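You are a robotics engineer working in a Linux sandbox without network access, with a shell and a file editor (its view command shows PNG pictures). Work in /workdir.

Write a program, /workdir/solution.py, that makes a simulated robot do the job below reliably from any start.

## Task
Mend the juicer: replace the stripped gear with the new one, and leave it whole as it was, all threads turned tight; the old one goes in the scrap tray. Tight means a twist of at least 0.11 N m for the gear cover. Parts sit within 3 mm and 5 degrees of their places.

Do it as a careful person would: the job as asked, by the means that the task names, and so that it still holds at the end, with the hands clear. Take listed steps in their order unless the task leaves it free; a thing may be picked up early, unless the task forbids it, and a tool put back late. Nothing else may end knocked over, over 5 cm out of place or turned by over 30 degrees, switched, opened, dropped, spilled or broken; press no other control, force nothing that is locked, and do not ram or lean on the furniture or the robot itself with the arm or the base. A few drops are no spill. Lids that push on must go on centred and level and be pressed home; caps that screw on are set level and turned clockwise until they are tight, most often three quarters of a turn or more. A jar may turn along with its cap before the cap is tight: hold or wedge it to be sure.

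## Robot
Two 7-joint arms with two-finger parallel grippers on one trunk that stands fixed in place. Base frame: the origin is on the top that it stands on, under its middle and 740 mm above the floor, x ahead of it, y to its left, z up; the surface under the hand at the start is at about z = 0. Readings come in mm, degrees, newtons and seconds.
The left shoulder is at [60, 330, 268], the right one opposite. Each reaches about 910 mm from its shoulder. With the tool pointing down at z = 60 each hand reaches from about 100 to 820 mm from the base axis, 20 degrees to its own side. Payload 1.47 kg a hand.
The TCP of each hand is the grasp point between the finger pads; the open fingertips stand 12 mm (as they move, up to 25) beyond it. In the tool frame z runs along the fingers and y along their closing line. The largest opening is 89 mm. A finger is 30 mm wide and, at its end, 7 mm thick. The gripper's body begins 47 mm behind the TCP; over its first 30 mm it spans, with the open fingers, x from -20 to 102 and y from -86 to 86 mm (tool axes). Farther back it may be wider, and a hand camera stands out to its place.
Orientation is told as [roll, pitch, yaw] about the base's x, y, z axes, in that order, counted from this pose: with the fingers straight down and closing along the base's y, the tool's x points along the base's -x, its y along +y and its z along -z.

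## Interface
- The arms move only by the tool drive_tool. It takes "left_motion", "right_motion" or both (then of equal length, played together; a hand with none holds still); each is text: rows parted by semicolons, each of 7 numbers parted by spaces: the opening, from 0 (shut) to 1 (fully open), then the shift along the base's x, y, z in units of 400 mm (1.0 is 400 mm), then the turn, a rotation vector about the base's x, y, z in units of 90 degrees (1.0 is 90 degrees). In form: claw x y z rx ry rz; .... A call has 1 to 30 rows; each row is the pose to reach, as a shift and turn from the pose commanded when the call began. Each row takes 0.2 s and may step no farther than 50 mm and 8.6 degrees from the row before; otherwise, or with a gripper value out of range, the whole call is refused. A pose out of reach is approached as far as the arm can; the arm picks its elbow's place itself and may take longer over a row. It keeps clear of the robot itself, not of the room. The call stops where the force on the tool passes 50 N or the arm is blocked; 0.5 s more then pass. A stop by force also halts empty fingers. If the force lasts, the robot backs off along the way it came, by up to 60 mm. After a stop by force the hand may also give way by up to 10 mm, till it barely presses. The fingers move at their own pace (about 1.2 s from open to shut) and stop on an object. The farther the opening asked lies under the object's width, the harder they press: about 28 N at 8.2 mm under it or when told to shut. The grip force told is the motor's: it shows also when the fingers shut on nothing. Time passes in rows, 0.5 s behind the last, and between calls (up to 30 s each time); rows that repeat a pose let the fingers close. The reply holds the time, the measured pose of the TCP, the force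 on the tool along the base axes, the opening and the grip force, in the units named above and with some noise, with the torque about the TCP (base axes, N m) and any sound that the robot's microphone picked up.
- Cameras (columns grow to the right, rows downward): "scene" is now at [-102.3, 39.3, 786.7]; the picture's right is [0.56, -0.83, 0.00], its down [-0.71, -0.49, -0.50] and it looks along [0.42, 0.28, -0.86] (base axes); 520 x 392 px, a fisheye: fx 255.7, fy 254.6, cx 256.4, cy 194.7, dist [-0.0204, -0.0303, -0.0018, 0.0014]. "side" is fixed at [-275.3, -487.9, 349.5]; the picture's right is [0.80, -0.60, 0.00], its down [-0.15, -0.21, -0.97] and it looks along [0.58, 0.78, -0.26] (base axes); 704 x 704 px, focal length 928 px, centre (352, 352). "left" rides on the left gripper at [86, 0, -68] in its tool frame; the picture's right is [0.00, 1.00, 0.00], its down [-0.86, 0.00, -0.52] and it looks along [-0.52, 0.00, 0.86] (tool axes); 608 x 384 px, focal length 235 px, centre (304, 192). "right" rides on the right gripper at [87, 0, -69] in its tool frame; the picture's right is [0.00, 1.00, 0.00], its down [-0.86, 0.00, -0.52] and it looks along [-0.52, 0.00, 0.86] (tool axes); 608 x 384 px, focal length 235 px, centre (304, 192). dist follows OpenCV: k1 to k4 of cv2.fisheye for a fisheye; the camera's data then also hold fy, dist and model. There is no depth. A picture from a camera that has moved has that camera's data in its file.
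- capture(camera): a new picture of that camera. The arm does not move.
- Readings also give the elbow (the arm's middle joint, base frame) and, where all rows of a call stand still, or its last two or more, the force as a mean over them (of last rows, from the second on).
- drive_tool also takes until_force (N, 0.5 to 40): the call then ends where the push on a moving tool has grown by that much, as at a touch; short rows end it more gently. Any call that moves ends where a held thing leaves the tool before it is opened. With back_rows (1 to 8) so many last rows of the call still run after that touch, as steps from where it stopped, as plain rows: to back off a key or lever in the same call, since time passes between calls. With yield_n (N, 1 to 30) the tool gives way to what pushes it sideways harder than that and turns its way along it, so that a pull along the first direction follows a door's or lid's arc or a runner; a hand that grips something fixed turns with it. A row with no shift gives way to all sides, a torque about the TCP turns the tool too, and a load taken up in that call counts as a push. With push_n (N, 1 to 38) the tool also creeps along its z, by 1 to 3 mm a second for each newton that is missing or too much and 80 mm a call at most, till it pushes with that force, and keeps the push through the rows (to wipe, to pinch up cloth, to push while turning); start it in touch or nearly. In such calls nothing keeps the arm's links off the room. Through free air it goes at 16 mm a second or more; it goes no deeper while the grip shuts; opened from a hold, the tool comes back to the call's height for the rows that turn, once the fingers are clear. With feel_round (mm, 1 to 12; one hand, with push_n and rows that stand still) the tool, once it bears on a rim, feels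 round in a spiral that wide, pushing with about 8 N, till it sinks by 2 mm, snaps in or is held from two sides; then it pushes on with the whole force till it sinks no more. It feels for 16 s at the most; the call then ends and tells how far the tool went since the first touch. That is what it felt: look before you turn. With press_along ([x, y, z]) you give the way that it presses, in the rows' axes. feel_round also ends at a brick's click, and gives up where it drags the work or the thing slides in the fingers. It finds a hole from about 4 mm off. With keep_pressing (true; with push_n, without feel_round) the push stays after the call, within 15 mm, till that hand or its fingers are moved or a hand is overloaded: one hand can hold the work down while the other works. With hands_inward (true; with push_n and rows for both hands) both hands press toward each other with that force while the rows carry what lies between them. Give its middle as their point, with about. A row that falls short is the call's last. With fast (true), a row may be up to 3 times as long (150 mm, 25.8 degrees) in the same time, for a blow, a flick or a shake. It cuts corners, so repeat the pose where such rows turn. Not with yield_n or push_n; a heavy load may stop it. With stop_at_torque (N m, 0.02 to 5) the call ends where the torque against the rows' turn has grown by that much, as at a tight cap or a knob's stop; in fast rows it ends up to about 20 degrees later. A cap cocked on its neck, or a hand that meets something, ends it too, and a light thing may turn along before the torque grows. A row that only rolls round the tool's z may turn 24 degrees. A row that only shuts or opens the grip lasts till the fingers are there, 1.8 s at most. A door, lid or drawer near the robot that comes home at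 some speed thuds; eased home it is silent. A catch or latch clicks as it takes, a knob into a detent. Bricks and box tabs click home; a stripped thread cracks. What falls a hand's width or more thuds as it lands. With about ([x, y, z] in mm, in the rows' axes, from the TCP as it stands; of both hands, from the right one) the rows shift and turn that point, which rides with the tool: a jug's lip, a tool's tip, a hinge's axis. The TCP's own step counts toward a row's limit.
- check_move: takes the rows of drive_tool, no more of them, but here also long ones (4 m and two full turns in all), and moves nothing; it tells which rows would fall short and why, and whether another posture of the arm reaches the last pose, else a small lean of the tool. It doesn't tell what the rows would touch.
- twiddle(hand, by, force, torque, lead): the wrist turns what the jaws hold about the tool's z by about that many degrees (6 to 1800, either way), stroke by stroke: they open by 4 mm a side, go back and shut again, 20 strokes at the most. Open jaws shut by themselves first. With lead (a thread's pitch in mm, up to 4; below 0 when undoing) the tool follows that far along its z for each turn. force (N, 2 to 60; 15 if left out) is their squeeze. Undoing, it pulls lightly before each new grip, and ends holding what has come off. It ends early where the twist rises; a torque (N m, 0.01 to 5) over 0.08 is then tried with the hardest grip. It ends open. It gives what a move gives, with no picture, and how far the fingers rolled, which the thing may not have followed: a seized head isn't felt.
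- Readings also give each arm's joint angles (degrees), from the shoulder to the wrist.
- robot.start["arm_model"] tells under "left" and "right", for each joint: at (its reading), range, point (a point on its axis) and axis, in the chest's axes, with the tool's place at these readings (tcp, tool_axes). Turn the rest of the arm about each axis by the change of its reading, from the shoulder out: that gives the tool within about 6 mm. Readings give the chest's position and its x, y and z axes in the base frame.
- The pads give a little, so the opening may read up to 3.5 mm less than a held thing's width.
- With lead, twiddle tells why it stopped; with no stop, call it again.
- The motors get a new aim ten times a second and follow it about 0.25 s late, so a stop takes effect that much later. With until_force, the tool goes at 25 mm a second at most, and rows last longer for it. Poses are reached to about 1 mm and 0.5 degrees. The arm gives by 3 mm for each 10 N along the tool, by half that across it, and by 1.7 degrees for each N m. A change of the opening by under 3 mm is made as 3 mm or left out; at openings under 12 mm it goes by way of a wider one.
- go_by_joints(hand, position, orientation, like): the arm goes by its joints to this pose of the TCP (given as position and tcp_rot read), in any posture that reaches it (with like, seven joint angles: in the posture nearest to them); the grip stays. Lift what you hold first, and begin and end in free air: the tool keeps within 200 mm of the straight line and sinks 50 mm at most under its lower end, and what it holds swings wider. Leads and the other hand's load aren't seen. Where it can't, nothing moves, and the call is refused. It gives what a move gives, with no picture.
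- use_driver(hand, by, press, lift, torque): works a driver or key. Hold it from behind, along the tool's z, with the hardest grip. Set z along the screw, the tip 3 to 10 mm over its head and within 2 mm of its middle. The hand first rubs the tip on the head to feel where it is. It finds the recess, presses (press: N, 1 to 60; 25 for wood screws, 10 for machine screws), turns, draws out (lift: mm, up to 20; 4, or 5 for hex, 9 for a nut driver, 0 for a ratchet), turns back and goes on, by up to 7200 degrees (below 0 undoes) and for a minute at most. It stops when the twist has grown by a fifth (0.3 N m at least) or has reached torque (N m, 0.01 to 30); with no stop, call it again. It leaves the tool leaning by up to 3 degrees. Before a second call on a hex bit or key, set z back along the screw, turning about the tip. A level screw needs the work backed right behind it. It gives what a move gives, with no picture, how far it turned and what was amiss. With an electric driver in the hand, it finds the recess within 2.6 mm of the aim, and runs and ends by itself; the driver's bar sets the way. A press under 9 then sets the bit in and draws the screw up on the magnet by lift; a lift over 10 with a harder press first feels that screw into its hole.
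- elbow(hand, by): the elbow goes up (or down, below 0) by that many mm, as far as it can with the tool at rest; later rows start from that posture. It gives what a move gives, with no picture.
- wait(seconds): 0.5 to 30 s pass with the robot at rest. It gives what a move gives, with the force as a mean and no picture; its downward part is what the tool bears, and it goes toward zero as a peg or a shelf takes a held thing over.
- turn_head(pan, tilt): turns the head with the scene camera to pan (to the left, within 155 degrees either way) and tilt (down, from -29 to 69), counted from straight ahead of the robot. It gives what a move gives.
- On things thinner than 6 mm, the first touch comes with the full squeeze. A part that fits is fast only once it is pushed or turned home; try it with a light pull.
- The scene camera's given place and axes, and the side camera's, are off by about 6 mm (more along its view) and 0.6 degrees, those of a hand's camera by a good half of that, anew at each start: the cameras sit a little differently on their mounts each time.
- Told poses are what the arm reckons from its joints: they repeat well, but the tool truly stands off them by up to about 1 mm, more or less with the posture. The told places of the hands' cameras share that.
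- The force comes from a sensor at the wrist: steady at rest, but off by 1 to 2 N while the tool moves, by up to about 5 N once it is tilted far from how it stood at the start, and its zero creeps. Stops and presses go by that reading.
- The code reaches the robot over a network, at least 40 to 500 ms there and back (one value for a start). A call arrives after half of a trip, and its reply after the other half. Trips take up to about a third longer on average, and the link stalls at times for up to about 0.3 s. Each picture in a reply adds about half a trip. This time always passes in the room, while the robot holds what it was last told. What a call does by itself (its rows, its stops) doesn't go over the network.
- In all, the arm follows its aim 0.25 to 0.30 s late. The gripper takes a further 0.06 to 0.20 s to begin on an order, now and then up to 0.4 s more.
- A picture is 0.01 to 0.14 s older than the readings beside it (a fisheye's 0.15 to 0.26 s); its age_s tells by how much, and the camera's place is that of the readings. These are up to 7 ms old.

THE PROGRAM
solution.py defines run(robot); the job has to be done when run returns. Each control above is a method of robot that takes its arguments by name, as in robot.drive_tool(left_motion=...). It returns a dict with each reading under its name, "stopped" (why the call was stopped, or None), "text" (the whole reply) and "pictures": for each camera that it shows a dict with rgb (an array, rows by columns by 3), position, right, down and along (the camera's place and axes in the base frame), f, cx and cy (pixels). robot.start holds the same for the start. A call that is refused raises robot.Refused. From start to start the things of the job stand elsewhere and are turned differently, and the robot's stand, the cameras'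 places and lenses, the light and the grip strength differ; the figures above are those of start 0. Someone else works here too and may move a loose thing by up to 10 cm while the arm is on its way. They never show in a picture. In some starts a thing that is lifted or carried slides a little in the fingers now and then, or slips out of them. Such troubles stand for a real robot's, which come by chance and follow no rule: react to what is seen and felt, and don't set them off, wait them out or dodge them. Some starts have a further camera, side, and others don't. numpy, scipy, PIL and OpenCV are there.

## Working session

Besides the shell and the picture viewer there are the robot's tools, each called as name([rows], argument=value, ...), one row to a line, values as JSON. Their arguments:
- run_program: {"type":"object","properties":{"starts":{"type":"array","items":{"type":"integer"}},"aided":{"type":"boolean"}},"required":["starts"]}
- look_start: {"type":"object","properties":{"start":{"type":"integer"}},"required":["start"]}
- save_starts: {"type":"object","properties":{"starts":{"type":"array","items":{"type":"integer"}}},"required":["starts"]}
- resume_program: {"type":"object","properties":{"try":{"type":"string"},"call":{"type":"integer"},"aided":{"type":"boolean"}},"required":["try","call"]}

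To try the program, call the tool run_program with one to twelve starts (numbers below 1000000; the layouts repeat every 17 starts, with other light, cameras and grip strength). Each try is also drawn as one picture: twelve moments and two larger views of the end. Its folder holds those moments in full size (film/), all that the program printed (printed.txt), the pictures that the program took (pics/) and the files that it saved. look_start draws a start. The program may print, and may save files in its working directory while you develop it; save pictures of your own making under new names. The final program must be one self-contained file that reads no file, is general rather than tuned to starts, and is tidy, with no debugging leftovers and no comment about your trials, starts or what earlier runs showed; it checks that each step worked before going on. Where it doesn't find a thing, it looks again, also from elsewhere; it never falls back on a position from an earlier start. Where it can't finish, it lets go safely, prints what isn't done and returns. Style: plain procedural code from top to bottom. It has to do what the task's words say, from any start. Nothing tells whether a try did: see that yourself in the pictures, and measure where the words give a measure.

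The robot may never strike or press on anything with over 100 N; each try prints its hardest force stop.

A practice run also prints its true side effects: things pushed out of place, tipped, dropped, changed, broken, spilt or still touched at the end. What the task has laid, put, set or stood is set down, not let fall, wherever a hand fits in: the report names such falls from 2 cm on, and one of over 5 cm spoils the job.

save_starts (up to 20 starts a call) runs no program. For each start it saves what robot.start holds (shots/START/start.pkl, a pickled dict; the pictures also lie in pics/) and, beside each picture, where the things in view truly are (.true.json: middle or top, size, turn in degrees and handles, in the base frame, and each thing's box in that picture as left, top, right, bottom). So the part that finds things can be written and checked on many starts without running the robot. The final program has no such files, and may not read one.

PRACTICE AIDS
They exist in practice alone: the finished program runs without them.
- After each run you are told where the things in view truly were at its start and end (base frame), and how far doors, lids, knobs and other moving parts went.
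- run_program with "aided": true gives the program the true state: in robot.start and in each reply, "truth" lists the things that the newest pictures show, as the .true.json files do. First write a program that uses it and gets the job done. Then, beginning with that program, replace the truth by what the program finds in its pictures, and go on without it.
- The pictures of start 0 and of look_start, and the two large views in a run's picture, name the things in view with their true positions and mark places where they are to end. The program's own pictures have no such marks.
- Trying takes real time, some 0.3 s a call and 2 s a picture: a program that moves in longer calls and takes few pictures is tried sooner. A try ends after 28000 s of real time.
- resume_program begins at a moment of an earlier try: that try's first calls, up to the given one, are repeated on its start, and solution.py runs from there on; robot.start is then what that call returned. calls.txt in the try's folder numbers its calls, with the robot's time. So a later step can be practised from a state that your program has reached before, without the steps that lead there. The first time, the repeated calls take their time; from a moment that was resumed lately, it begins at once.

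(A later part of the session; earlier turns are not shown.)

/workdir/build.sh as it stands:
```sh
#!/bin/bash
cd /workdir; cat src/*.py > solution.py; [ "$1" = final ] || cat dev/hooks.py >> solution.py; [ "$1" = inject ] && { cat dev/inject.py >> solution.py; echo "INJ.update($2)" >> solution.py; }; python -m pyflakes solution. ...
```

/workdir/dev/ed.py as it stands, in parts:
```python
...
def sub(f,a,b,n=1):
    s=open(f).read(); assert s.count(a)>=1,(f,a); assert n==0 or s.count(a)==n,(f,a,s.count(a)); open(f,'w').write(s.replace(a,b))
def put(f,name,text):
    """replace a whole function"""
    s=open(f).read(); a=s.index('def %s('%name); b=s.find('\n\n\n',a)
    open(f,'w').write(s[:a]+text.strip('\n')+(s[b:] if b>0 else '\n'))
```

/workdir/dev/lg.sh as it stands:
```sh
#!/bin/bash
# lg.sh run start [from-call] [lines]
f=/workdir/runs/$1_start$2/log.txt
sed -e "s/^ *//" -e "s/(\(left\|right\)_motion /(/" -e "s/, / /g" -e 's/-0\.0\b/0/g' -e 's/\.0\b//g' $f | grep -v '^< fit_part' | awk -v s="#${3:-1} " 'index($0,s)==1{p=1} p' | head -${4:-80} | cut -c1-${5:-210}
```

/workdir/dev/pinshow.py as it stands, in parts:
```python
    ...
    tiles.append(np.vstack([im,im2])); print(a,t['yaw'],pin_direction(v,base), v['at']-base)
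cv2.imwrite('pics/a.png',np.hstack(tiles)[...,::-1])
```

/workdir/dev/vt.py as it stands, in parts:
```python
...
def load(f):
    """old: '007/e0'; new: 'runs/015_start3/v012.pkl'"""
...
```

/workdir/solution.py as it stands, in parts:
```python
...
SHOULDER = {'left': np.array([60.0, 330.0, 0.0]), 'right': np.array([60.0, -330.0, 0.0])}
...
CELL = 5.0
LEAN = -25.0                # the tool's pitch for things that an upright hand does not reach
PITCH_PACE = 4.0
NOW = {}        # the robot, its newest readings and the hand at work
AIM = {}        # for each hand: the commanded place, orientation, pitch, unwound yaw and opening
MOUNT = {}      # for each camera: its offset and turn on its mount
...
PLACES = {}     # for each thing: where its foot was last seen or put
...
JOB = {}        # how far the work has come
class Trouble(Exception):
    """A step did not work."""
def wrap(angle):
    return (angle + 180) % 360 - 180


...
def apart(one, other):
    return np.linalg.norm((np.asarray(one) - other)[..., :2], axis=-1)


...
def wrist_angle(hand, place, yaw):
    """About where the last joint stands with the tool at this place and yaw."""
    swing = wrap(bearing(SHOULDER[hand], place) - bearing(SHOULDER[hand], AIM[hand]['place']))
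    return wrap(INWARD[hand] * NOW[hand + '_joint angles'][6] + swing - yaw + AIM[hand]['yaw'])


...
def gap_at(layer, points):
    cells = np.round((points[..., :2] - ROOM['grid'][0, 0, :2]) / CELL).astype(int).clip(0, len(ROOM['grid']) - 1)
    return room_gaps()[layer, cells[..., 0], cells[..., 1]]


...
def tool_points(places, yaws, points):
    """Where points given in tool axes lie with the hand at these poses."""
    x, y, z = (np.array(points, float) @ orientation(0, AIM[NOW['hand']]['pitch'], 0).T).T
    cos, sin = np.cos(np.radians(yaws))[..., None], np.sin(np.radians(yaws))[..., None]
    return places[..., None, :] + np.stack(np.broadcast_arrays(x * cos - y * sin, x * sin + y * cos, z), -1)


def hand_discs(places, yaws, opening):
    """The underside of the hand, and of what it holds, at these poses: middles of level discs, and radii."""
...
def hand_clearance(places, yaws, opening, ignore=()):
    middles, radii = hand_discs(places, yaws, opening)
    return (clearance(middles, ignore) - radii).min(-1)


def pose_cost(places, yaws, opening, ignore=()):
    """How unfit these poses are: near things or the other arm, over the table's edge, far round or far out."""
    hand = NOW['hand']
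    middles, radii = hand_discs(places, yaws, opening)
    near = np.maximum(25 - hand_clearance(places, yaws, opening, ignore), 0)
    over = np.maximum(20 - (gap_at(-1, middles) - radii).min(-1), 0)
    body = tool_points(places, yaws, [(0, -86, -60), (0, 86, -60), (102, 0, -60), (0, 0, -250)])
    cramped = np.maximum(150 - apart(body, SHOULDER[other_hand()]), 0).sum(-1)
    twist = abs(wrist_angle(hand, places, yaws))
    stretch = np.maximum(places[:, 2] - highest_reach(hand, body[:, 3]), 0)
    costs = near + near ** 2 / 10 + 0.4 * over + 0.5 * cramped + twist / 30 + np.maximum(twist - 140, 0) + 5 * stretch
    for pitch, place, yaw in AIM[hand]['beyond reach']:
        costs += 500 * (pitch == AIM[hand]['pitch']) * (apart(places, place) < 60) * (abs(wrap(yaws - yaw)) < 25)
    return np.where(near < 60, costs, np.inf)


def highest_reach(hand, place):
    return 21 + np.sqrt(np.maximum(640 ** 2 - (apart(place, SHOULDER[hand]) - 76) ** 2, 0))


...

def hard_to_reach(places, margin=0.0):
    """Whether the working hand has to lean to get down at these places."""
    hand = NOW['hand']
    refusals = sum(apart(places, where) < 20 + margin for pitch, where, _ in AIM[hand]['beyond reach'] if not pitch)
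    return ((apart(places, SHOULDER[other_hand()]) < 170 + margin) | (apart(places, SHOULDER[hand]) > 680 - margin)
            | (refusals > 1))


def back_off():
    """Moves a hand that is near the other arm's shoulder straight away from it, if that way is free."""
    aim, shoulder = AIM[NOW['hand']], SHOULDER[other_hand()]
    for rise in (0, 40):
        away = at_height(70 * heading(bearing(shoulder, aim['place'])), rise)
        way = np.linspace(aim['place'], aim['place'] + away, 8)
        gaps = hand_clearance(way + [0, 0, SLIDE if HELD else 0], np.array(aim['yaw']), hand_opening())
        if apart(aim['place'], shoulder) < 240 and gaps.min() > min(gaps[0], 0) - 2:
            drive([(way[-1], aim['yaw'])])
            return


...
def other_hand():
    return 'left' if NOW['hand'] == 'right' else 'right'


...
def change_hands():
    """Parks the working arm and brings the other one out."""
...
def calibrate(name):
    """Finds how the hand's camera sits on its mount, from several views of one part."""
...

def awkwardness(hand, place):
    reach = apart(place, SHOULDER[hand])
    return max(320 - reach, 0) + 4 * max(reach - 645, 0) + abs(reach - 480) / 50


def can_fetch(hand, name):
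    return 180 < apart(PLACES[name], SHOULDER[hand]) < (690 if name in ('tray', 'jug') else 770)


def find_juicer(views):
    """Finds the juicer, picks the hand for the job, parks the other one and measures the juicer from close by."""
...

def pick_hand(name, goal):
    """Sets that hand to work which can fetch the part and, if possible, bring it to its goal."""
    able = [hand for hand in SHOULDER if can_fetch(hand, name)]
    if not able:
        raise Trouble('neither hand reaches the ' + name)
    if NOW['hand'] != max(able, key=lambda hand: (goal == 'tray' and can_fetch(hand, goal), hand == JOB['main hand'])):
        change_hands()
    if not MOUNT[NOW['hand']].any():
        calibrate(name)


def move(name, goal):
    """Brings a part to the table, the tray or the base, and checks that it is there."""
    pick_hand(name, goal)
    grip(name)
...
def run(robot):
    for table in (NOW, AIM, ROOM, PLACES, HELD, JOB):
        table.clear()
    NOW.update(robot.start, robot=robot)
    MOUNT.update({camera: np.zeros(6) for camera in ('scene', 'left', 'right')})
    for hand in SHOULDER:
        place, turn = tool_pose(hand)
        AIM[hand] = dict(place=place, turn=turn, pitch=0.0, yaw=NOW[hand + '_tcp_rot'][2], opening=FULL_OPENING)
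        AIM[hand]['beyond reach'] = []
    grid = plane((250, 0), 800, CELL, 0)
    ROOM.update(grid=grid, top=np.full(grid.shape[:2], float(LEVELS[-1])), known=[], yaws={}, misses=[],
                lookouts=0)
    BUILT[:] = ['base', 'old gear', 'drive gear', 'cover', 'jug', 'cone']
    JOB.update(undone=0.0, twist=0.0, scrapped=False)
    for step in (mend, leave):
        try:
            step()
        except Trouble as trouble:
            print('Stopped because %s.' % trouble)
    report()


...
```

```bash
cd /workdir; ls runs/039_start116 | head -8; head -c 900 runs/039_start116/calls.txt; cat > dev/reach.py <<'E'
import json,glob,numpy as np,pickle,sys
sys.path.insert(0,'.')
SH={'l':np.array([60,330.]),'r':np.array([60,-330.])}
for s in range(102,119):
    things={}
    for f in glob.glob('shots/%d/pics/*.true.json'%s):
        d=json.load(open(f)); d=d if isinstance(d,list) else d.get('things',d)
        for t in d:
            if 'centre' in t: things[t['name']]=np.array(t['centre'][:2])
    out='L%2d '%(s%17)
    for n in ('juicer base','scrap tray','new gear'):
        if n in things: p=things[n]; out+=' %s (%4d,%4d) l%3d r%3d |'%(n[:6],*p,np.linalg.norm(p-SH['l']),np.linalg.norm(p-SH['r']))
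    print(out)
E
python dev/reach.py
```

```text
calls.txt
film
film.png
log.txt
pics
printed.txt
solution.py
top.pkl
1 2.9 s drive_tool
2 7.7 s go_by_joints
3 7.9 s capture
4 8.5 s check_move
5 11.9 s drive_tool
6 12.1 s capture
7 14.0 s drive_tool
8 14.2 s capture
9 18.2 s drive_tool
10 18.5 s capture
11 21.2 s drive_tool
12 21.5 s capture
13 24.1 s drive_tool
14 24.3 s capture
15 26.1 s drive_tool
16 26.3 s capture
17 29.5 s check_move
18 31.3 s drive_tool
19 31.5 s capture
20 32.0 s check_move
21 38.0 s drive_tool
22 41.9 s drive_tool
23 42.1 s capture
24 42.9 s check_move
25 48.9 s drive_tool
26 52.7 s drive_tool
27 52.9 s capture
28 54.6 s drive_tool
29 57.4 s drive_tool
30 59.1 s drive_tool
31 62.1 s drive_tool
32 62.5 s check_move
33 65.8 s drive_tool
34 68.7 s drive_tool
35 70.3 s drive_tool
36 72.3 s drive_tool
37 72.5 s check_move
38 73.7 s drive_tool
39 74.0 s capture
40 74.5 s check_move
41 74.7 s check_move
42 80.1 s drive_tool
43 82.5 s drive_tool
44 82.7 s capture
45 84.9 s drive_tool
46L 0  juicer ( 310, 192) l285 r578 | scrap  ( 185, -50) l400 r306 | new ge ( 165, 159) l200 r500 |
L 1  juicer ( 284, 180) l269 r557 | scrap  ( 185, -50) l400 r306 | new ge (  43, 108) l222 r438 |
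L 2  juicer ( 403,-263) l685 r349 | scrap  ( 235,-400) l750 r188 | new ge ( 151,-245) l582 r124 |
L 3  juicer ( 241, 227) l208 r585 | scrap  ( 185, -50) l400 r306 | new ge ( 142, 119) l226 r456 |
L 4  juicer ( 311, 186) l289 r573 | scrap  ( 185, -50) l400 r306 | new ge ( 144, 164) l186 r501 |
L 5  juicer ( 335,-194) l591 r306 | scrap  ( 148, -77) l416 r267 | new ge ( 284, -51) l441 r357 |
L 6  juicer ( 310, -61) l464 r367 | scrap  ( 165,  46) l302 r390 | new ge ( 332,-243) l634 r285 |
L 7  juicer ( 277, 204) l250 r576 | new ge ( 104, -53) l385 r280 |
L 8  juicer ( 244, 287) l188 r643 | new ge ( 261,  21) l368 r404 |
L 9  juicer ( 279, 275) l225 r643 | new ge ( 165, 118) l236 r460 |
L10  juicer ( 170, 182) l184 r523 | new ge ( 241, -51) l421 r332 |
L11  juicer ( 182,  25) l328 r375 | scrap  ( 251,-274) l633 r199 | new ge ( 186, -96) l444 r265 |
L12  juicer ( 347, 184) l322 r588 | scrap  ( 206,  39) l325 r396 | new ge (  95, -49) l380 r283 |
L13  juicer ( 328,-125) l528 r337 | scrap  ( 159,  52) l295 r394 | new ge ( 139, -89) l426 r253 |
L14  juicer ( 406, -54) l516 r442 | scrap  ( 127, -57) l392 r281 | new ge ( 135,  82) l259 r418 |
L15  juicer ( 193,  58) l302 r410 | scrap  ( 192,-216) l561 r174 | new ge ( 109, -83) l415 r251 |
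L16  juicer ( 133, 186) l161 r521 | scrap  ( 342, 130) l345 r539 | new ge ( 271, -17) l406 r377 |
```

```bash
cd /workdir; cat > dev/tables.py <<'E'
import pickle,glob,numpy as np,cv2
from scipy import ndimage
tiles={}
for d in sorted(glob.glob('runs/03[89]_*')+glob.glob('runs/031_*')):
    try: top=pickle.load(open(d+'/top.pkl','rb'))
    except Exception: continue
    L=int(d.split('start')[1])%17
    pieces,count=ndimage.label(top==0)
    large=np.flatnonzero(np.bincount(pieces.ravel())[1:]*25>15000)+1
    table=np.zeros(top.shape,np.uint8)
    c=np.argwhere(np.isin(pieces,large))[:,::-1].astype(np.int32); cv2.fillConvexPoly(table,cv2.convexHull(c),1)
    im=np.dstack([table*90,table*90+(top==0)*120,table*90]).astype(np.uint8)
    for x,y in ((60,330),(60,-330)):
        cv2.circle(im,(int((y+800)/5),int((x-250+800)/5)),12,(0,0,255),1); cv2.circle(im,(int((y+800)/5),int((x-250+800)/5)),50,(0,255,255),1)
    im=im[::-1,::-1].copy(); cv2.putText(im,'L%d'%L,(5,20),0,0.7,(255,255,255),2)
    tiles[L]=cv2.resize(im,(260,260))
T=[tiles.get(i,np.zeros((260,260,3),np.uint8)) for i in range(18)]
cv2.imwrite('pics/a.png',np.vstack([np.hstack(T[i:i+6]) for i in (0,6,12)]))
E
python dev/tables.py; grep -n "def plane" -A6 src/20_vision.py
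```

```text
74:def plane(centre, span, step, z):
75-    """A square grid of points on a level plane."""
76-    ticks = np.arange(-round(span / step), round(span / step) + 1) * step
77-    x, y = np.meshgrid(centre[0] + ticks, centre[1] + ticks, indexing='ij')
78-    return np.dstack([x, y, np.full(x.shape, float(z))])
79-
80-
```

View /workdir/pics/a.png

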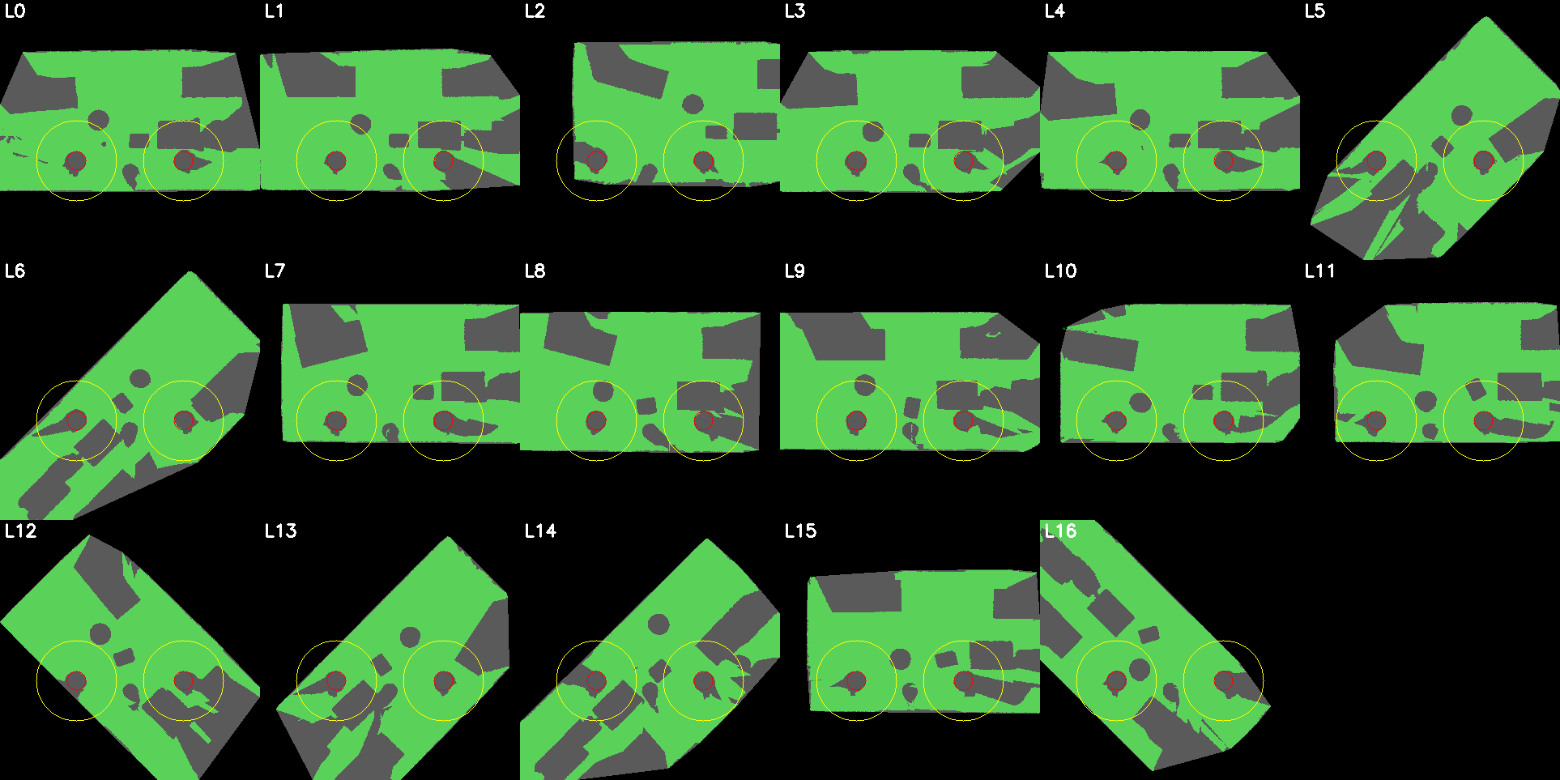

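```bash
cd /workdir; grep -ho "blocked ([^)]*)" runs/*/log.txt | sort | uniq -c; grep -l "leant on" runs/*/log.txt | sed 's/runs.//;s/.log.txt//' | tr '\n' ' '; echo; grep -ho "the [a-z ]* leant on[a-z ]*" runs/*/log.txt | sort | uniq -c; for d in runs/0[23]*_start*; do s=${d##*start}; [ $((s%17)) = 14 ] && [ -f $d/log.txt ] && echo $d $(grep -m1 "> park" $d/log.txt) $(tail -2 $d/printed.txt | head -1); done; cat dev/ed.py
```

```text
     14 blocked (upper arm on something outside)
025_start48 031_start99 039_start116 
      8 the right upper arm leant on something
runs/022_start31 > park right Done; the cover took a twist of 0.19 N m.
runs/025_start48 > park left Not done: the drive gear is not where it was
runs/028_start65 > park right Done. The gear cover took a twist of 0.18 N m.
runs/029_start82 > park left Done. The gear cover took a twist of 0.18 N m.
runs/031_start99 > park left Done. The gear cover took a twist of 0.16 N m.
runs/039_start116 > park left Done. The gear cover took a twist of 0.19 N m.
H,M,V,R,F,J=['/workdir/src/%s.py'%x for x in ('00_head','10_motion','20_vision','30_room','40_finding','50_job')]
def sub(f,a,b,n=1):
    s=open(f).read(); assert s.count(a)>=1,(f,a); assert n==0 or s.count(a)==n,(f,a,s.count(a)); open(f,'w').write(s.replace(a,b))
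def put(f,name,text):
    """replace a whole function"""
    s=open(f).read(); a=s.index('def %s('%name); b=s.find('\n\n\n',a)
    open(f,'w').write(s[:a]+text.strip('\n')+(s[b:] if b>0 else '\n'))
```

```bash
cd /workdir; cp -r src dev/src_v6_039; cat > /tmp/e.py <<'E'
exec(open('dev/ed.py').read())
sub(H,"LEAN = -25.0 ","FOLDED = 320.0              # with the hand nearer to its shoulder, the elbow swings out behind, where a wall may be\nLEAN = -25.0 ")
put(R,'pose_cost','''
def pose_cost(places, yaws, opening, ignore=()):
    """How unfit these poses are: near things or an arm, over the table's edge, far round or far out."""
    hand = NOW['hand']
    middles, radii = hand_discs(places, yaws, opening)
    near = np.maximum(25 - hand_clearance(places, yaws, opening, ignore), 0)
    over = np.maximum(20 - (gap_at(-1, middles) - radii).min(-1), 0)
    body = tool_points(places, yaws, [(0, -86, -60), (0, 86, -60), (102, 0, -60), (0, 0, -250)])
    cramped = np.maximum(150 - apart(body, SHOULDER[other_hand()]), 0).sum(-1)
    folded = np.maximum(FOLDED - apart(places, SHOULDER[hand]), 0)
    twist = abs(wrist_angle(hand, places, yaws))
    stretch = np.maximum(places[:, 2] - highest_reach(hand, body[:, 3]), 0)
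    costs = (near + near ** 2 / 10 + 0.4 * over + 0.5 * cramped + 0.3 * folded + twist / 30
             + np.maximum(twist - 140, 0) + 5 * stretch + 500 * blocked_at(hand, places))
    for pitch, place, yaw in AIM[hand]['beyond reach']:
        costs += 500 * (pitch == AIM[hand]['pitch']) * (apart(places, place) < 60) * (abs(wrap(yaws - yaw)) < 25)
    return np.where(near < 60, costs, np.inf)
''')
sub(R,'''def hard_to_reach(''','''def blocked_at(hand, places):
    """Whether the arm has met something on its way to about these places."""
    return sum(apart(places, where) < 90 for where in AIM[hand]['blocked']) > 0


def hard_to_reach(''')
sub(R,'''        back_off()
    if stopped:
        raise Trouble('the hand was stopped''','''        back_off()
    elif stopped and 'arm was blocked' in stopped:
        AIM[NOW['hand']]['blocked'].append(place)
    if stopped:
        raise Trouble('the hand was stopped''')
put(J,'awkwardness','''
def awkwardness(hand, place):
    reach = apart(place, SHOULDER[hand])
    return max(FOLDED - reach, 0) + 4 * max(reach - 645, 0) + abs(reach - 520) / 50
''')
put(J,'can_fetch','''
def can_fetch(hand, name):
    farthest = 690 if name in ('tray', 'jug') else 770
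    return 180 < apart(PLACES[name], SHOULDER[hand]) < farthest and not blocked_at(hand, PLACES[name])
''')
put(J,'pick_hand','''
def pick_hand(name, goal):
    """Sets that hand to work which can fetch the part and, if possible, bring it to its goal with ease."""
    costs = {hand: 35.0 * (hand != JOB['main hand']) for hand in SHOULDER if can_fetch(hand, name)}
    if not costs:
        raise Trouble('neither hand reaches the ' + name)
    for hand in costs if goal == 'tray' else ():
        costs[hand] += awkwardness(hand, PLACES[name]) + awkwardness(hand, PLACES[goal])
        costs[hand] += 2000 * (not can_fetch(hand, goal))
    if NOW['hand'] != min(costs, key=costs.get):
        change_hands()
    if not MOUNT[NOW['hand']].any():
        calibrate(name)
''')
sub(J,"        AIM[hand]['beyond reach'] = []\n","        AIM[hand].update({'beyond reach': [], 'blocked': []})\n")
E
python /tmp/e.py; ./build.sh; awk 'length>120' solution.py | head -3; cat dev/inject.py | head -50
```

```text
1671 solution.py
TRUE = {'base': 'juicer base', 'old gear': 'stripped gear', 'new gear': 'new gear', 'drive gear': 'drive gear', 'cover': 'gear cover', 'jug': 'strainer', 'cone': 'juicing cone', 'tray': 'scrap tray'}
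    ex = [l for l in r['text'].split('\n') if not l.startswith(('left_', 'right_', 'clock', 'chest', 'head')) and 'joints allow' not in l and 'as much as was asked' not in l]
        dlog('   ' * DEV['depth'] + '#%d %s' % (DEV['calls'], control), ' | '.join(ex)[:200] if control != 'capture' else 'v%03d' % DEV['n'])


# ================= fault injection =================
import os, random
RNG = random.Random(int(abs(1000 * sum(np.array([1.0])))))
INJ = dict(p=0.5, n=0, parts=('cone', 'jug', 'cover', 'drive gear', 'old gear', 'new gear'), most=99, seeded=False)
_order2 = order
def order(control, **kw):
    h = NOW.get('hand')
    if not INJ['seeded']:
        RNG.seed(int(np.asarray(NOW['pictures']['scene']['rgb'], np.int64).sum()) + INJ.get('salt', 0)); INJ['seeded'] = True
    key = '%s_motion' % h
    if (control == 'drive_tool' and HELD.get('name') in INJ['parts'] and set(kw) == {key} and INJ['n'] < INJ['most']
            and any(s.startswith(('set_down', 'bring_to_seat', 'put_in_tray')) for s in DEV['stack']) and not DEV['stack'][-1].startswith('let_go')
            and not any(s.startswith('recover') for s in DEV['stack'])):
        rows = [r.split() for r in kw[key].split(';')]
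        if len(rows) > 4 and float(rows[0][0]) == 0 and RNG.random() < INJ['p']:
            k = RNG.randrange(0, len(rows) - 2); name = HELD['name']; INJ['n'] += 1
            rows = rows[:k + 3]
            for r in rows[k:]: r[0] = '%.3f' % ((PARTS[name]['width'] + 12) / FULL_OPENING)
            _order2(control, **{key: ';'.join(' '.join(r) for r in rows)})
            foot = held_foot()
            r = _order2(control, **{key: ';'.join(['0 0 0 0 0 0 0'] * 8)})
            r = dict(r, stopped='injected')
            t = [t for t in _order('capture', camera='scene').get('truth') or [] if t['name'] == TRUE[name]] or [t for t in _order('capture', camera=h).get('truth') or [] if t['name'] == TRUE[name]]
            msg = 'DROP %s h%.0f r%.0f' % (name, foot[2], apart(foot, PLACES['base'])) + (' -> tilt %s z%.0f r%.0f d%.0f' % (t[0]['tilt'], t[0]['foot_top_z'][0], apart(t[0]['centre'], PLACES['base']), apart(t[0]['centre'], foot)) if t else ' unseen')
            dlog(msg); print(msg, '#%d' % DEV['calls'])
            return r
    return _order2(control, **kw)
```

run_program(starts=[133,150,130,147,138,134,124,127,135,132], aided=true)

```text
start 133: the program ran to its end; ended at 677 s after 348 calls; force stops 0; side effects: none; picture: runs/041_start133/film.png
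truly, at the start (base frame, mm): juicer base middle [406.0, -54.0, 40.0], turned 138.0 degrees; new gear middle [135.0, 82.0, 10.0], turned 21.0 degrees; juice jug middle [398.0, -46.0, 115.0], turned 138.0 degrees; strainer middle [406.0, -54.0, 147.0], turned 138.0 degrees; juicing cone middle [406.0, -54.0, 165.0], turned 138.0 degrees; gear cover middle [406.0, -54.0, 87.0], turned 138.0 degrees; press scrap top [127.0, -57.0, 4.0], turned 132.0 degrees; juicer leaflet middle [369.0, -486.0, 133.0], turned 137.0 degrees; scrap tray middle [127.0, -57.0, 13.0], turned 132.0 degrees
truly, at the end (base frame, mm): juicer base middle [406.0, -53.0, 40.0], turned 138.0 degrees; new gear middle [381.0, -31.0, 72.0], turned -55.0 degrees; juice jug middle [398.0, -45.0, 115.0], turned 139.0 degrees; strainer middle [406.0, -53.0, 147.0], turned 139.0 degrees; juicing cone middle [406.0, -54.0, 165.0], turned 123.0 degrees; gear cover middle [406.0, -53.0, 87.0], turned -12.0 degrees; stripped gear middle [129.0, -62.0, 14.0], turned 168.0 degrees; press scrap top [127.0, -57.0, 4.0], turned 132.0 degrees; scrap tray middle [127.0, -57.0, 13.0], turned 132.0 degrees
#195 !! move cover base/grip cover the fingers did not come down round the cover
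Done. The gear cover took a twist of 0.18 N m.
end 348 calls 45 pics 954 s real; cpu 16

start 150: the program ran to its end; ended at 493 s after 344 calls; force stops 0; side effects: none; picture: runs/041_start150/film.png
truly, at the start (base frame, mm): juicer base middle [406.0, -53.0, 40.0], turned 138.0 degrees; new gear middle [135.0, 82.0, 10.0], turned 21.0 degrees; juice jug middle [398.0, -46.0, 115.0], turned 138.0 degrees; strainer middle [406.0, -53.0, 147.0], turned 138.0 degrees; juicing cone middle [406.0, -53.0, 165.0], turned 138.0 degrees; gear cover middle [406.0, -53.0, 87.0], turned 138.0 degrees; press scrap top [127.0, -57.0, 4.0], turned 132.0 degrees; juicer leaflet middle [369.0, -486.0, 133.0], turned 137.0 degrees; scrap tray middle [127.0, -57.0, 13.0], turned 132.0 degrees
truly, at the end (base frame, mm): juicer base middle [406.0, -53.0, 40.0], turned 138.0 degrees; new gear middle [381.0, -31.0, 72.0], turned -68.0 degrees; juice jug middle [399.0, -46.0, 115.0], turned 137.0 degrees; strainer middle [407.0, -54.0, 147.0], turned 137.0 degrees; juicing cone middle [406.0, -53.0, 165.0], turned 137.0 degrees; gear cover middle [406.0, -53.0, 87.0], turned -11.0 degrees; stripped gear middle [128.0, -56.0, 13.0], turned -133.0 degrees; press scrap top [127.0, -57.0, 4.0], turned 132.0 degrees; scrap tray middle [127.0, -57.0, 13.0], turned 132.0 degrees
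#106 !! move cover table/lift the cover left the fingers
#219 !! move cover base/bring_to_seat/look_at_seat 0.00 268.90 the hand was stopped on its way: stopped in row 4 (left hand
Done. The gear cover took a twist of 0.17 N m.
end 344 calls 46 pics 766 s real; cpu 16

start 130: the program ran to its end; ended at 519 s after 335 calls; force stops 0; side effects: none; picture: runs/041_start130/film.png
truly, at the start (base frame, mm): juicer base middle [182.0, 25.0, 40.0], turned -90.0 degrees; new gear middle [186.0, -96.0, 10.0], turned -29.0 degrees; juice jug middle [182.0, 14.0, 115.0], turned -90.0 degrees; strainer middle [182.0, 25.0, 147.0], turned -90.0 degrees; juicing cone middle [182.0, 25.0, 165.0], turned -90.0 degrees; gear cover middle [182.0, 25.0, 87.0], turned -90.0 degrees; press scrap top [251.0, -274.0, 4.0], turned -152.0 degrees; juicer leaflet middle [463.0, 252.0, 133.0], turned -98.0 degrees; scrap tray middle [251.0, -274.0, 13.0], turned -152.0 degrees; ring gear middle [270.0, -450.0, 29.0], turned -90.0 degrees
truly, at the end (base frame, mm): juicer base middle [181.0, 24.0, 40.0], turned -91.0 degrees; new gear middle [181.0, -10.0, 72.0], turned 121.0 degrees; drive gear middle [181.0, 24.0, 122.0], turned -90.0 degrees; juice jug middle [181.0, 13.0, 115.0], turned -90.0 degrees; strainer middle [181.0, 24.0, 147.0], turned -90.0 degrees; juicing cone middle [182.0, 24.0, 165.0], turned -15.0 degrees; gear cover middle [181.0, 24.0, 87.0], turned -40.0 degrees; stripped gear middle [252.0, -275.0, 13.0], turned 76.0 degrees; press scrap top [251.0, -274.0, 4.0], turned -152.0 degrees; scrap tray middle [251.0, -274.0, 13.0], turned -152.0 degrees; juicer leaflet middle [463.0, 252.0, 133.0], turned -98.0 degrees
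Done. The gear cover took a twist of 0.16 N m.
end 335 calls 47 pics 748 s real; cpu 18

start 147: the program ran to its end; ended at 611 s after 353 calls; force stops 0; side effects: none; picture: runs/041_start147/film.png
truly, at the start (base frame, mm): juicer base middle [182.0, 25.0, 40.0], turned -90.0 degrees; new gear middle [186.0, -96.0, 10.0], turned -29.0 degrees; juice jug middle [182.0, 14.0, 115.0], turned -90.0 degrees; strainer middle [182.0, 25.0, 147.0], turned -90.0 degrees; juicing cone middle [182.0, 25.0, 165.0], turned -90.0 degrees; gear cover middle [182.0, 25.0, 87.0], turned -90.0 degrees; press scrap top [251.0, -274.0, 4.0], turned -152.0 degrees; juicer leaflet middle [463.0, 252.0, 133.0], turned -98.0 degrees; scrap tray middle [251.0, -274.0, 13.0], turned -152.0 degrees; ring gear middle [270.0, -450.0, 29.0], turned -90.0 degrees
truly, at the end (base frame, mm): juicer base middle [181.0, 24.0, 40.0], turned -90.0 degrees; new gear middle [182.0, -10.0, 72.0], turned 167.0 degrees; drive gear middle [182.0, 25.0, 122.0], turned -81.0 degrees; juice jug middle [183.0, 13.0, 115.0], turned -90.0 degrees; strainer middle [183.0, 24.0, 147.0], turned -90.0 degrees; juicing cone middle [182.0, 25.0, 165.0], turned -75.0 degrees; gear cover middle [181.0, 24.0, 87.0], turned -41.0 degrees; stripped gear middle [251.0, -275.0, 14.0], turned -30.0 degrees; press scrap top [251.0, -274.0, 4.0], turned -152.0 degrees; scrap tray middle [251.0, -274.0, 13.0], turned -152.0 degrees; juicer leaflet middle [463.0, 252.0, 133.0], turned -98.0 degrees
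#323 !! move cone base/bring_to_seat/look_at_seat 0.20 234.60 the hand was stopped on its way: stopped in row 5 (right han
Done. The gear cover took a twist of 0.18 N m.
end 353 calls 50 pics 866 s real; cpu 17

start 138: the program ran to its end; ended at 599 s after 347 calls; force stops 0; side effects: none; picture: runs/041_start138/film.png
truly, at the start (base frame, mm): juicer base middle [403.0, -263.0, 40.0], turned -134.0 degrees; new gear middle [151.0, -245.0, 10.0], turned 99.0 degrees; juice jug middle [396.0, -271.0, 115.0], turned -134.0 degrees; strainer middle [403.0, -263.0, 147.0], turned -134.0 degrees; juicing cone middle [403.0, -263.0, 165.0], turned -134.0 degrees; gear cover middle [403.0, -263.0, 87.0], turned -134.0 degrees; press scrap top [235.0, -400.0, 4.0], turned -90.0 degrees; ring gear middle [270.0, -550.0, 29.0], turned -90.0 degrees; planet carrier middle [315.0, -610.0, 23.0], turned -90.0 degrees; scrap tray middle [235.0, -400.0, 13.0], turned -90.0 degrees; nylon planet gear middle [320.0, -680.0, 19.0], turned -90.0 degrees; gear board middle [270.0, -640.0, 12.0], turned 0.0 degrees; juicer leaflet middle [576.0, 110.0, 133.0], turned -106.0 degrees; nylon planet gear middle [270.0, -680.0, 19.0], turned -90.0 degrees
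truly, at the end (base frame, mm): juicer base middle [403.0, -263.0, 40.0], turned -134.0 degrees; new gear middle [380.0, -287.0, 72.0], turned -105.0 degrees; juice jug middle [397.0, -271.0, 115.0], turned -133.0 degrees; strainer middle [404.0, -263.0, 147.0], turned -133.0 degrees; juicing cone middle [403.0, -262.0, 165.0], turned 152.0 degrees; gear cover middle [403.0, -263.0, 87.0], turned -11.0 degrees; stripped gear middle [238.0, -399.0, 14.0], turned -59.0 degrees; press scrap top [235.0, -400.0, 4.0], turned -90.0 degrees; scrap tray middle [235.0, -400.0, 13.0], turned -90.0 degrees; ring gear middle [270.0, -550.0, 29.0], turned -90.0 degrees; planet carrier middle [315.0, -610.0, 23.0], turned -90.0 degrees; juicer leaflet middle [576.0, 110.0, 133.0], turned -106.0 degrees
Done. The gear cover took a twist of 0.16 N m.
end 347 calls 47 pics 865 s real; cpu 18

start 134: the program ran to its end; ended at 564 s after 336 calls; force stops 0; side effects: none; picture: runs/041_start134/film.png
truly, at the start (base frame, mm): juicer base middle [193.0, 58.0, 40.0], turned -52.0 degrees; new gear middle [109.0, -83.0, 10.0], turned -84.0 degrees; juice jug middle [199.0, 49.0, 115.0], turned -52.0 degrees; strainer middle [193.0, 58.0, 147.0], turned -52.0 degrees; juicing cone middle [193.0, 58.0, 165.0], turned -52.0 degrees; gear cover middle [193.0, 58.0, 87.0], turned -52.0 degrees; press scrap top [192.0, -216.0, 4.0], turned 104.0 degrees; juicer leaflet middle [573.0, 262.0, 133.0], turned -88.0 degrees; scrap tray middle [192.0, -216.0, 13.0], turned 104.0 degrees; ring gear middle [220.0, -400.0, 29.0], turned -90.0 degrees
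truly, at the end (base frame, mm): juicer base middle [193.0, 58.0, 40.0], turned -52.0 degrees; new gear middle [214.0, 31.0, 72.0], turned 80.0 degrees; juice jug middle [200.0, 50.0, 115.0], turned -52.0 degrees; strainer middle [194.0, 58.0, 147.0], turned -52.0 degrees; juicing cone middle [193.0, 58.0, 165.0], turned -37.0 degrees; gear cover middle [193.0, 58.0, 87.0], turned 5.0 degrees; stripped gear middle [197.0, -213.0, 14.0], turned 172.0 degrees; press scrap top [192.0, -216.0, 4.0], turned 104.0 degrees; scrap tray middle [192.0, -216.0, 13.0], turned 104.0 degrees
Done. The gear cover took a twist of 0.20 N m.
end 336 calls 47 pics 820 s real; cpu 17

start 124: the program ran to its end; ended at 528 s after 313 calls; force stops 0; side effects: none; picture: runs/041_start124/film.png
truly, at the start (base frame, mm): juicer base middle [335.0, -194.0, 40.0], turned 77.0 degrees; new gear middle [284.0, -51.0, 10.0], turned 12.0 degrees; juice jug middle [338.0, -184.0, 115.0], turned 77.0 degrees; strainer middle [335.0, -194.0, 147.0], turned 77.0 degrees; juicing cone middle [335.0, -194.0, 165.0], turned 77.0 degrees; gear cover middle [335.0, -194.0, 87.0], turned 77.0 degrees; press scrap top [148.0, -77.0, 4.0], turned -136.0 degrees; juicer leaflet middle [246.0, -584.0, 133.0], turned 124.0 degrees; scrap tray middle [148.0, -77.0, 13.0], turned -136.0 degrees
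truly, at the end (base frame, mm): juicer base middle [335.0, -194.0, 40.0], turned 76.0 degrees; new gear middle [343.0, -161.0, 72.0], turned -7.0 degrees; juice jug middle [339.0, -183.0, 115.0], turned 74.0 degrees; strainer middle [336.0, -194.0, 147.0], turned 74.0 degrees; juicing cone middle [335.0, -194.0, 165.0], turned 93.0 degrees; gear cover middle [335.0, -194.0, 87.0], turned -70.0 degrees; stripped gear middle [150.0, -75.0, 14.0], turned 105.0 degrees; press scrap top [148.0, -77.0, 4.0], turned -136.0 degrees; scrap tray middle [148.0, -77.0, 13.0], turned -136.0 degrees; juicer leaflet middle [240.0, -586.0, 133.0], turned 126.0 degrees
#152 !! move new gear base/grip new gear the fingers did not come down round the new gear
Done. The gear cover took a twist of 0.18 N m.
end 313 calls 43 pics 768 s real; cpu 15

start 127: the program ran to its end; ended at 554 s after 346 calls; force stops 0; side effects: none; picture: runs/041_start127/film.png
truly, at the start (base frame, mm): juicer base middle [244.0, 287.0, 40.0], turned -67.0 degrees; new gear middle [261.0, 21.0, 10.0], turned 69.0 degrees; juice jug middle [248.0, 277.0, 115.0], turned -67.0 degrees; strainer middle [244.0, 287.0, 147.0], turned -67.0 degrees; juicing cone middle [244.0, 287.0, 165.0], turned -67.0 degrees; gear cover middle [244.0, 287.0, 87.0], turned -67.0 degrees; press scrap top [157.0, 24.0, 4.0], turned -81.0 degrees; juicer leaflet middle [543.0, 430.0, 133.0], turned -105.0 degrees; scrap tray middle [157.0, 24.0, 13.0], turned -81.0 degrees
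truly, at the end (base frame, mm): juicer base middle [244.0, 287.0, 40.0], turned -67.0 degrees; new gear middle [257.0, 256.0, 72.0], turned 68.0 degrees; juice jug middle [248.0, 278.0, 115.0], turned -67.0 degrees; strainer middle [244.0, 288.0, 147.0], turned -67.0 degrees; juicing cone middle [244.0, 287.0, 165.0], turned -67.0 degrees; gear cover middle [244.0, 287.0, 87.0], turned -177.0 degrees; stripped gear middle [157.0, 28.0, 14.0], turned -66.0 degrees; press scrap top [157.0, 24.0, 4.0], turned -81.0 degrees; juicer leaflet middle [543.0, 430.0, 133.0], turned -105.0 degrees; scrap tray middle [157.0, 24.0, 13.0], turned -81.0 degrees
#114 !! move cover table/put_aside/set_down the cover left the fingers
#202 !! move cover base/grip cover the fingers did not shut on the cover
#222 !! move cover base/bring_to_seat/look_at_seat 194.90 270.40 the hand was stopped on its way: stopped in row 8 (right han
Done. The gear cover took a twist of 0.20 N m.
end 346 calls 50 pics 778 s real; cpu 18

start 135: the program ran to its end; ended at 588 s after 336 calls; force stops 0; side effects: none; picture: runs/041_start135/film.png
truly, at the start (base frame, mm): juicer base middle [133.0, 186.0, 40.0], turned -30.0 degrees; new gear middle [271.0, -17.0, 10.0], turned -83.0 degrees; juice jug middle [142.0, 181.0, 115.0], turned -30.0 degrees; strainer middle [133.0, 186.0, 147.0], turned -30.0 degrees; juicing cone middle [133.0, 186.0, 165.0], turned -30.0 degrees; gear cover middle [133.0, 186.0, 87.0], turned -30.0 degrees; press scrap top [342.0, 130.0, 4.0], turned -73.0 degrees; planet carrier middle [421.0, 371.0, 23.0], turned 45.0 degrees; nylon planet gear middle [467.0, 424.0, 19.0], turned 45.0 degrees; steel planet gear middle [502.0, 460.0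, 19.0], turned 45.0 degrees; nylon planet gear middle [502.0, 389.0, 19.0], turned 45.0 degrees; ring gear middle [410.0, 297.0, 29.0], turned 45.0 degrees; gear board middle [474.0, 361.0, 12.0], turned 135.0 degrees; steel planet gear middle [537.0, 424.0, 19.0], turned 45.0 degrees; wear plate middle [484.0, 308.0, 23.0], turned 45.0 degrees; nylon planet gear middle [537.0, 354.0, 19.0], turned 45.0 degrees
truly, at the end (base frame, mm): juicer base middle [133.0, 186.0, 40.0], turned -30.0 degrees; new gear middle [162.0, 169.0, 72.0], turned -83.0 degrees; juice jug middle [143.0, 180.0, 115.0], turned -30.0 degrees; strainer middle [134.0, 186.0, 147.0], turned -30.0 degrees; juicing cone middle [133.0, 187.0, 165.0], turned -30.0 degrees; gear cover middle [133.0, 186.0, 87.0], turned -121.0 degrees; stripped gear middle [341.0, 131.0, 14.0], turned -30.0 degrees; press scrap top [342.0, 130.0, 4.0], turned -73.0 degrees; scrap tray middle [342.0, 130.0, 13.0], turned -73.0 degrees; ring gear middle [410.0, 297.0, 29.0], turned 45.0 degrees; planet carrier middle [421.0, 371.0, 23.0], turned 45.0 degrees; wear plate middle [484.0, 308.0, 23.0], turned 45.0 degrees; juicer leaflet middle [-234.0, 13.0, 133.0], turned 50.0 degrees
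#204 !! move cover base/bring_to_seat/look_at_seat 135.10 268.90 the hand was stopped on its way: stopped in row 4 (right han
Done. The gear cover took a twist of 0.18 N m.
end 336 calls 45 pics 869 s real; cpu 17

start 132: the program ran to its end; ended at 513 s after 296 calls; force stops 0; side effects: none; picture: runs/041_start132/film.png
truly, at the start (base frame, mm): juicer base middle [328.0, -125.0, 40.0], turned 90.0 degrees; new gear middle [139.0, -89.0, 10.0], turned 149.0 degrees; juice jug middle [328.0, -114.0, 115.0], turned 90.0 degrees; strainer middle [328.0, -125.0, 147.0], turned 90.0 degrees; juicing cone middle [328.0, -125.0, 165.0], turned 90.0 degrees; gear cover middle [328.0, -125.0, 87.0], turned 90.0 degrees; press scrap top [159.0, 52.0, 4.0], turned -144.0 degrees; juicer leaflet middle [314.0, -588.0, 133.0], turned 147.0 degrees; scrap tray middle [159.0, 52.0, 13.0], turned -144.0 degrees
truly, at the end (base frame, mm): juicer base middle [328.0, -125.0, 40.0], turned 90.0 degrees; juice jug middle [329.0, -114.0, 115.0], turned 91.0 degrees; strainer middle [329.0, -125.0, 147.0], turned 91.0 degrees; juicing cone middle [329.0, -125.0, 165.0], turned 83.0 degrees; gear cover middle [328.0, -125.0, 87.0], turned -49.0 degrees; stripped gear middle [155.0, 48.0, 14.0], turned 90.0 degrees; press scrap top [159.0, 52.0, 4.0], turned -144.0 degrees; scrap tray middle [159.0, 52.0, 13.0], turned -144.0 degrees
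Done. The gear cover took a twist of 0.17 N m.
end 296 calls 39 pics 744 s real; cpu 15
```

```bash
cd /workdir; grep -l "leant on\|hardest press" runs/041_*/log.txt; dev/lg.sh 041 150 102 14 230; echo ...; dev/lg.sh 041 150 213 22 230; echo ======; dev/lg.sh 041 127 110 16 230; echo ...;  dev/lg.sh 041 127 197 14 230; echo ...;  dev/lg.sh 041 127 217 20 230
```

```text
#102 t151.8 drive ((8) (until_force 9.00)) [405 -52.2 136.3] [-0.1 0.1 175.2] F [0.4 -0.2 -0.6] M [0.02 0.07 0.01] w 37.5 J7 45.6 
H gear cover in tool [0.9 -0.2 40.3] tilt 0 footz 72
#103 t153.2 drive ((4) (until_force 6.00)) [405.4 -52.2 148.6] [-0.1 0.1 175.2] F [0.1 0.2 -0.5] M [-0.03 0.03 0] w 37.5 J7 45.4 
H gear cover in tool [0.6 0.8 40.6] tilt 0 footz 84
#104 t156 drive ((11)) [404.9 -52.5 148.4] [0.1 0 14.8] F [0.3 0.1 -0.6] M [-0.02 0.03 0.01] w 37.5 J7 -110.6 
H gear cover in tool [0 -0.6 40.4] tilt 0 footz 83
#105 t157 drive ((2)) [405 -52.3 148.3] [0.1 0 -0.1] F [0 -0.1 -0.8] M [0 0 0.01] w 37.5 J7 -124.9 
H gear cover in tool [0 -0.8 40.3] tilt 0 footz 83
> lift 
#106 t158.4 drive ((22) (until_force 9.00)) [405 -52.7 171.9] [0 -0.1 0] F [0.6 0 -0.1] M [-0.01 0.01 0] w 12 J7 -125.8 stopped in row 5 (left hand): the held thing left the tool; the commanded pose is now the measured one
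H gear cover in tool [-0.9 -0.3 80.9] tilt 0 footz 67
!! Trouble('the cover left the fingers')
> recover cover
> free_the_hand 
...
#213 t304.3 drive ((3)) [289 84.2 75.5] [0.2 -0.2 0.1] F [0.5 0.6 -0.1] M [-0.09 0.07 0.01] w 53.5 J7 -139.5 
#214 t305.5 drive ((3) (until_force 4.00)) [289.6 84.6 62.6] [0.2 -0.2 0.1] F [0.6 0.3 -0.2] M [-0.05 0.1 0.01] w 53.5 J7 -138.1 
#215 t306.5 drive ((2)) [289.4 84.8 62.9] [0 -0.1 0] F [0.4 0 -0.3] M [-0.05 0.08 0] w 37.5 J7 -138.8 
> lift 
#216 t307.9 drive ((4) (until_force 9.00)) [290.1 84.8 80.5] [0 -0.1 0] F [0.7 0.3 -0.9] M [-0.05 0.11 0] w 37.5 J7 -140.5 
H gear cover in tool [0.2 0.2 38.5] tilt 0 footz 18
> bring_to_seat 
#217 check_move every row is in reach
GAP 57 bring_to_seat 
> look_at_seat 0.00 268.90
#218 check_move every row is in reach
#219 t309.6 drive ((13)) [321 60.9 200.3] [0 0.1 0] F [0.6 0.4 -0.1] M [-0.06 0.1 0] w 0 J7 -142.7 stopped in row 4 (left hand): the held thing left the tool; the commanded pose is now the measured one
H gear cover in tool [17.7 14.1 175.3] tilt 0 footz 0
!! Trouble('the hand was stopped on its way: stopped in row 4 (left hand): the held thing left the tool; the commanded pose is now the measured one')
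> recover cover
> free_the_hand 
#220 t310.7 drive ((2)) [321 60.9 200] [0 0.1 0] F [0.8 0.4 -0.1] M [-0.07 0.13 0] w 51.2 J7 -142.7 
#221 t312.1 drive ((4)) [320.6 61.1 259.7] [0 0.1 0] F [0.6 0.2 -0.5] M [-0.04 0.1 0.01] w 53.5 J7 -143.1 
> find_again cover
#222 t313.3 drive ((3)) [320.7 61.4 329.9] [0 0 0] F [0.6 0.6 -0.4] M [-0.09 0.11 0] w 53.5 J7 -142.9 
#223 capture v032
< recognise cover [321.2 60.9 0] 220 = [303.1 75.5 0] err [0.1 0.5]
======
#110 t184.9 drive ((10)) [243.7 285.9 147.2] [-0.2 -0.1 -165.2] F [0.1 0.6 -0.5] M [-0.09 0.02 -0.01] w 37.6 J7 60.7 
H gear cover in tool [0.6 -0.9 39.2] tilt 0 footz 83
> lift 
#111 t190 drive ((22) (until_force 9.00)) [243.9 286 256.7] [-0.3 0 -165.1] F [0.3 0.5 -0.5] M [-0.05 0.04 -0.02] w 37.6 J7 60.3 
H gear cover in tool [0.1 0.2 39.7] tilt 0 footz 192
> put_aside 
#112 check_move every row is in reach
GAP 41 put_aside 
> set_down [409.7 -50.1 64.9] -165.12 0.00
#113 t196 drive ((24)) [409.4 -50.1 86] [-0.2 -0.1 -165.1] F [0.2 0.2 -0.3] M [-0.03 0.03 -0.01] w 37.6 J7 22.8 
H gear cover in tool [0.7 0.2 44] tilt 0 footz 17
#114 t197.6 drive ((12) (until_force 3.00)) [409.3 -50 73.9] [-0.2 -0.1 -165.1] F [0.5 0.2 0] M [-0.03 0.08 -0.01] w 0 J7 22.7 stopped in row 6 (right hand): the held thing left the tool; the commanded pose is now the measured one
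H gear cover in tool [1.9 -7.6 48.9] tilt 0 footz 0
!! Trouble('the cover left the fingers')
> recover cover
> free_the_hand 
...
#197 check_move every row is in reach
GAP 43 examine cover
#198 t323.7 drive ((21)) [411.1 -51.9 114.5] [0 -0.1 -165.2] F [0.2 0.1 0.2] M [0 0.02 -0.01] w 53.6 J7 24.1 
#199 capture v031
< recognise cover [411.2 -51.3 0] = [411.3 -51.2 0] err [0.3 -0.2]
< examine cover = {..} 
#200 t325.6 drive ((3)) [411.7 -51.1 77.2] [0 -0.2 -165.1] F [0.4 0 0] M [0 0.07 -0.01] w 53.6 J7 24.8 
T gear cover [348 -26 25] tilt 0 yaw 0 footz 0 moved 68
#201 t327 drive ((3) (until_force 4.00)) [411.5 -51.3 63.8] [0 -0.2 -165.2] F [0.2 -0.1 0] M [0.02 0.03 -0.01] w 53.6 J7 25.1 
T gear cover [332 -19 25] tilt 0 yaw 1 footz 0 moved 17
#202 t329 drive ((2)) [411.4 -51.4 63.9] [0 -0.1 -165.1] F [0.2 -0.2 0.1] M [0.03 0.03 -0.01] w 0 J7 25.1 
!! Trouble('the fingers did not shut on the cover')
> recover cover
> free_the_hand 
...
#217 t349.5 drive ((3) (until_force 4.00)) [332.1 -19.6 64.5] [-0.1 0 -165.1] F [0.7 0.2 0.2] M [-0.02 0.11 0] w 54 J7 35.6 
#218 t351.2 drive ((2)) [332.1 -19.8 64.4] [0 0 -165.1] F [0.5 0.4 0.2] M [0.01 0.06 0.01] w 38 J7 35.6 
> lift 
#219 t352.8 drive ((4) (until_force 9.00)) [331 -19.4 82.3] [0 0 -165.1] F [0.4 0.3 -1] M [-0.04 0.07 -0.01] w 38 J7 34.9 
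H gear cover in tool [0.1 -0.4 40.3] tilt 0 footz 18
> bring_to_seat 
#220 check_move every row is in reach
GAP 60 bring_to_seat 
> look_at_seat 194.90 270.40
#221 check_move every row is in reach
#222 t355.4 drive ((16)) [251.1 140.4 177.5] [0.1 -0.1 -165.1] F [-0.4 0.4 -0.7] M [-0.07 -0.03 -0.01] w 0 J7 56.5 stopped in row 8 (right hand): the held thing left the tool; the commanded pose is now the measured one
H gear cover in tool [-2.5 25.3 152.5] tilt 0 footz 0
!! Trouble('the hand was stopped on its way: stopped in row 8 (right hand): the held thing left the tool; the commanded pose is now the measured one')
> recover cover
> free_the_hand 
#223 t356.6 drive ((2)) [250.6 140.8 177.5] [0 0 -165.1] F [0.7 0.5 0.5] M [-0.06 0.09 -0.01] w 48.8 J7 56.5 
#224 t358.6 drive ((6)) [251.2 140.2 260.2] [0 0 -165.1] F [0.4 0.1 0] M [-0.01 0.06 0] w 54.5 J7 55 
> find_again cover
#225 t359.9 drive ((3)) [250.7 140.4 329.9] [0 0 -165.1] F [0.2 0.5 0] M [-0.07 0.04 -0.01] w 54.5 J7 54.8 
#226 capture v036
```

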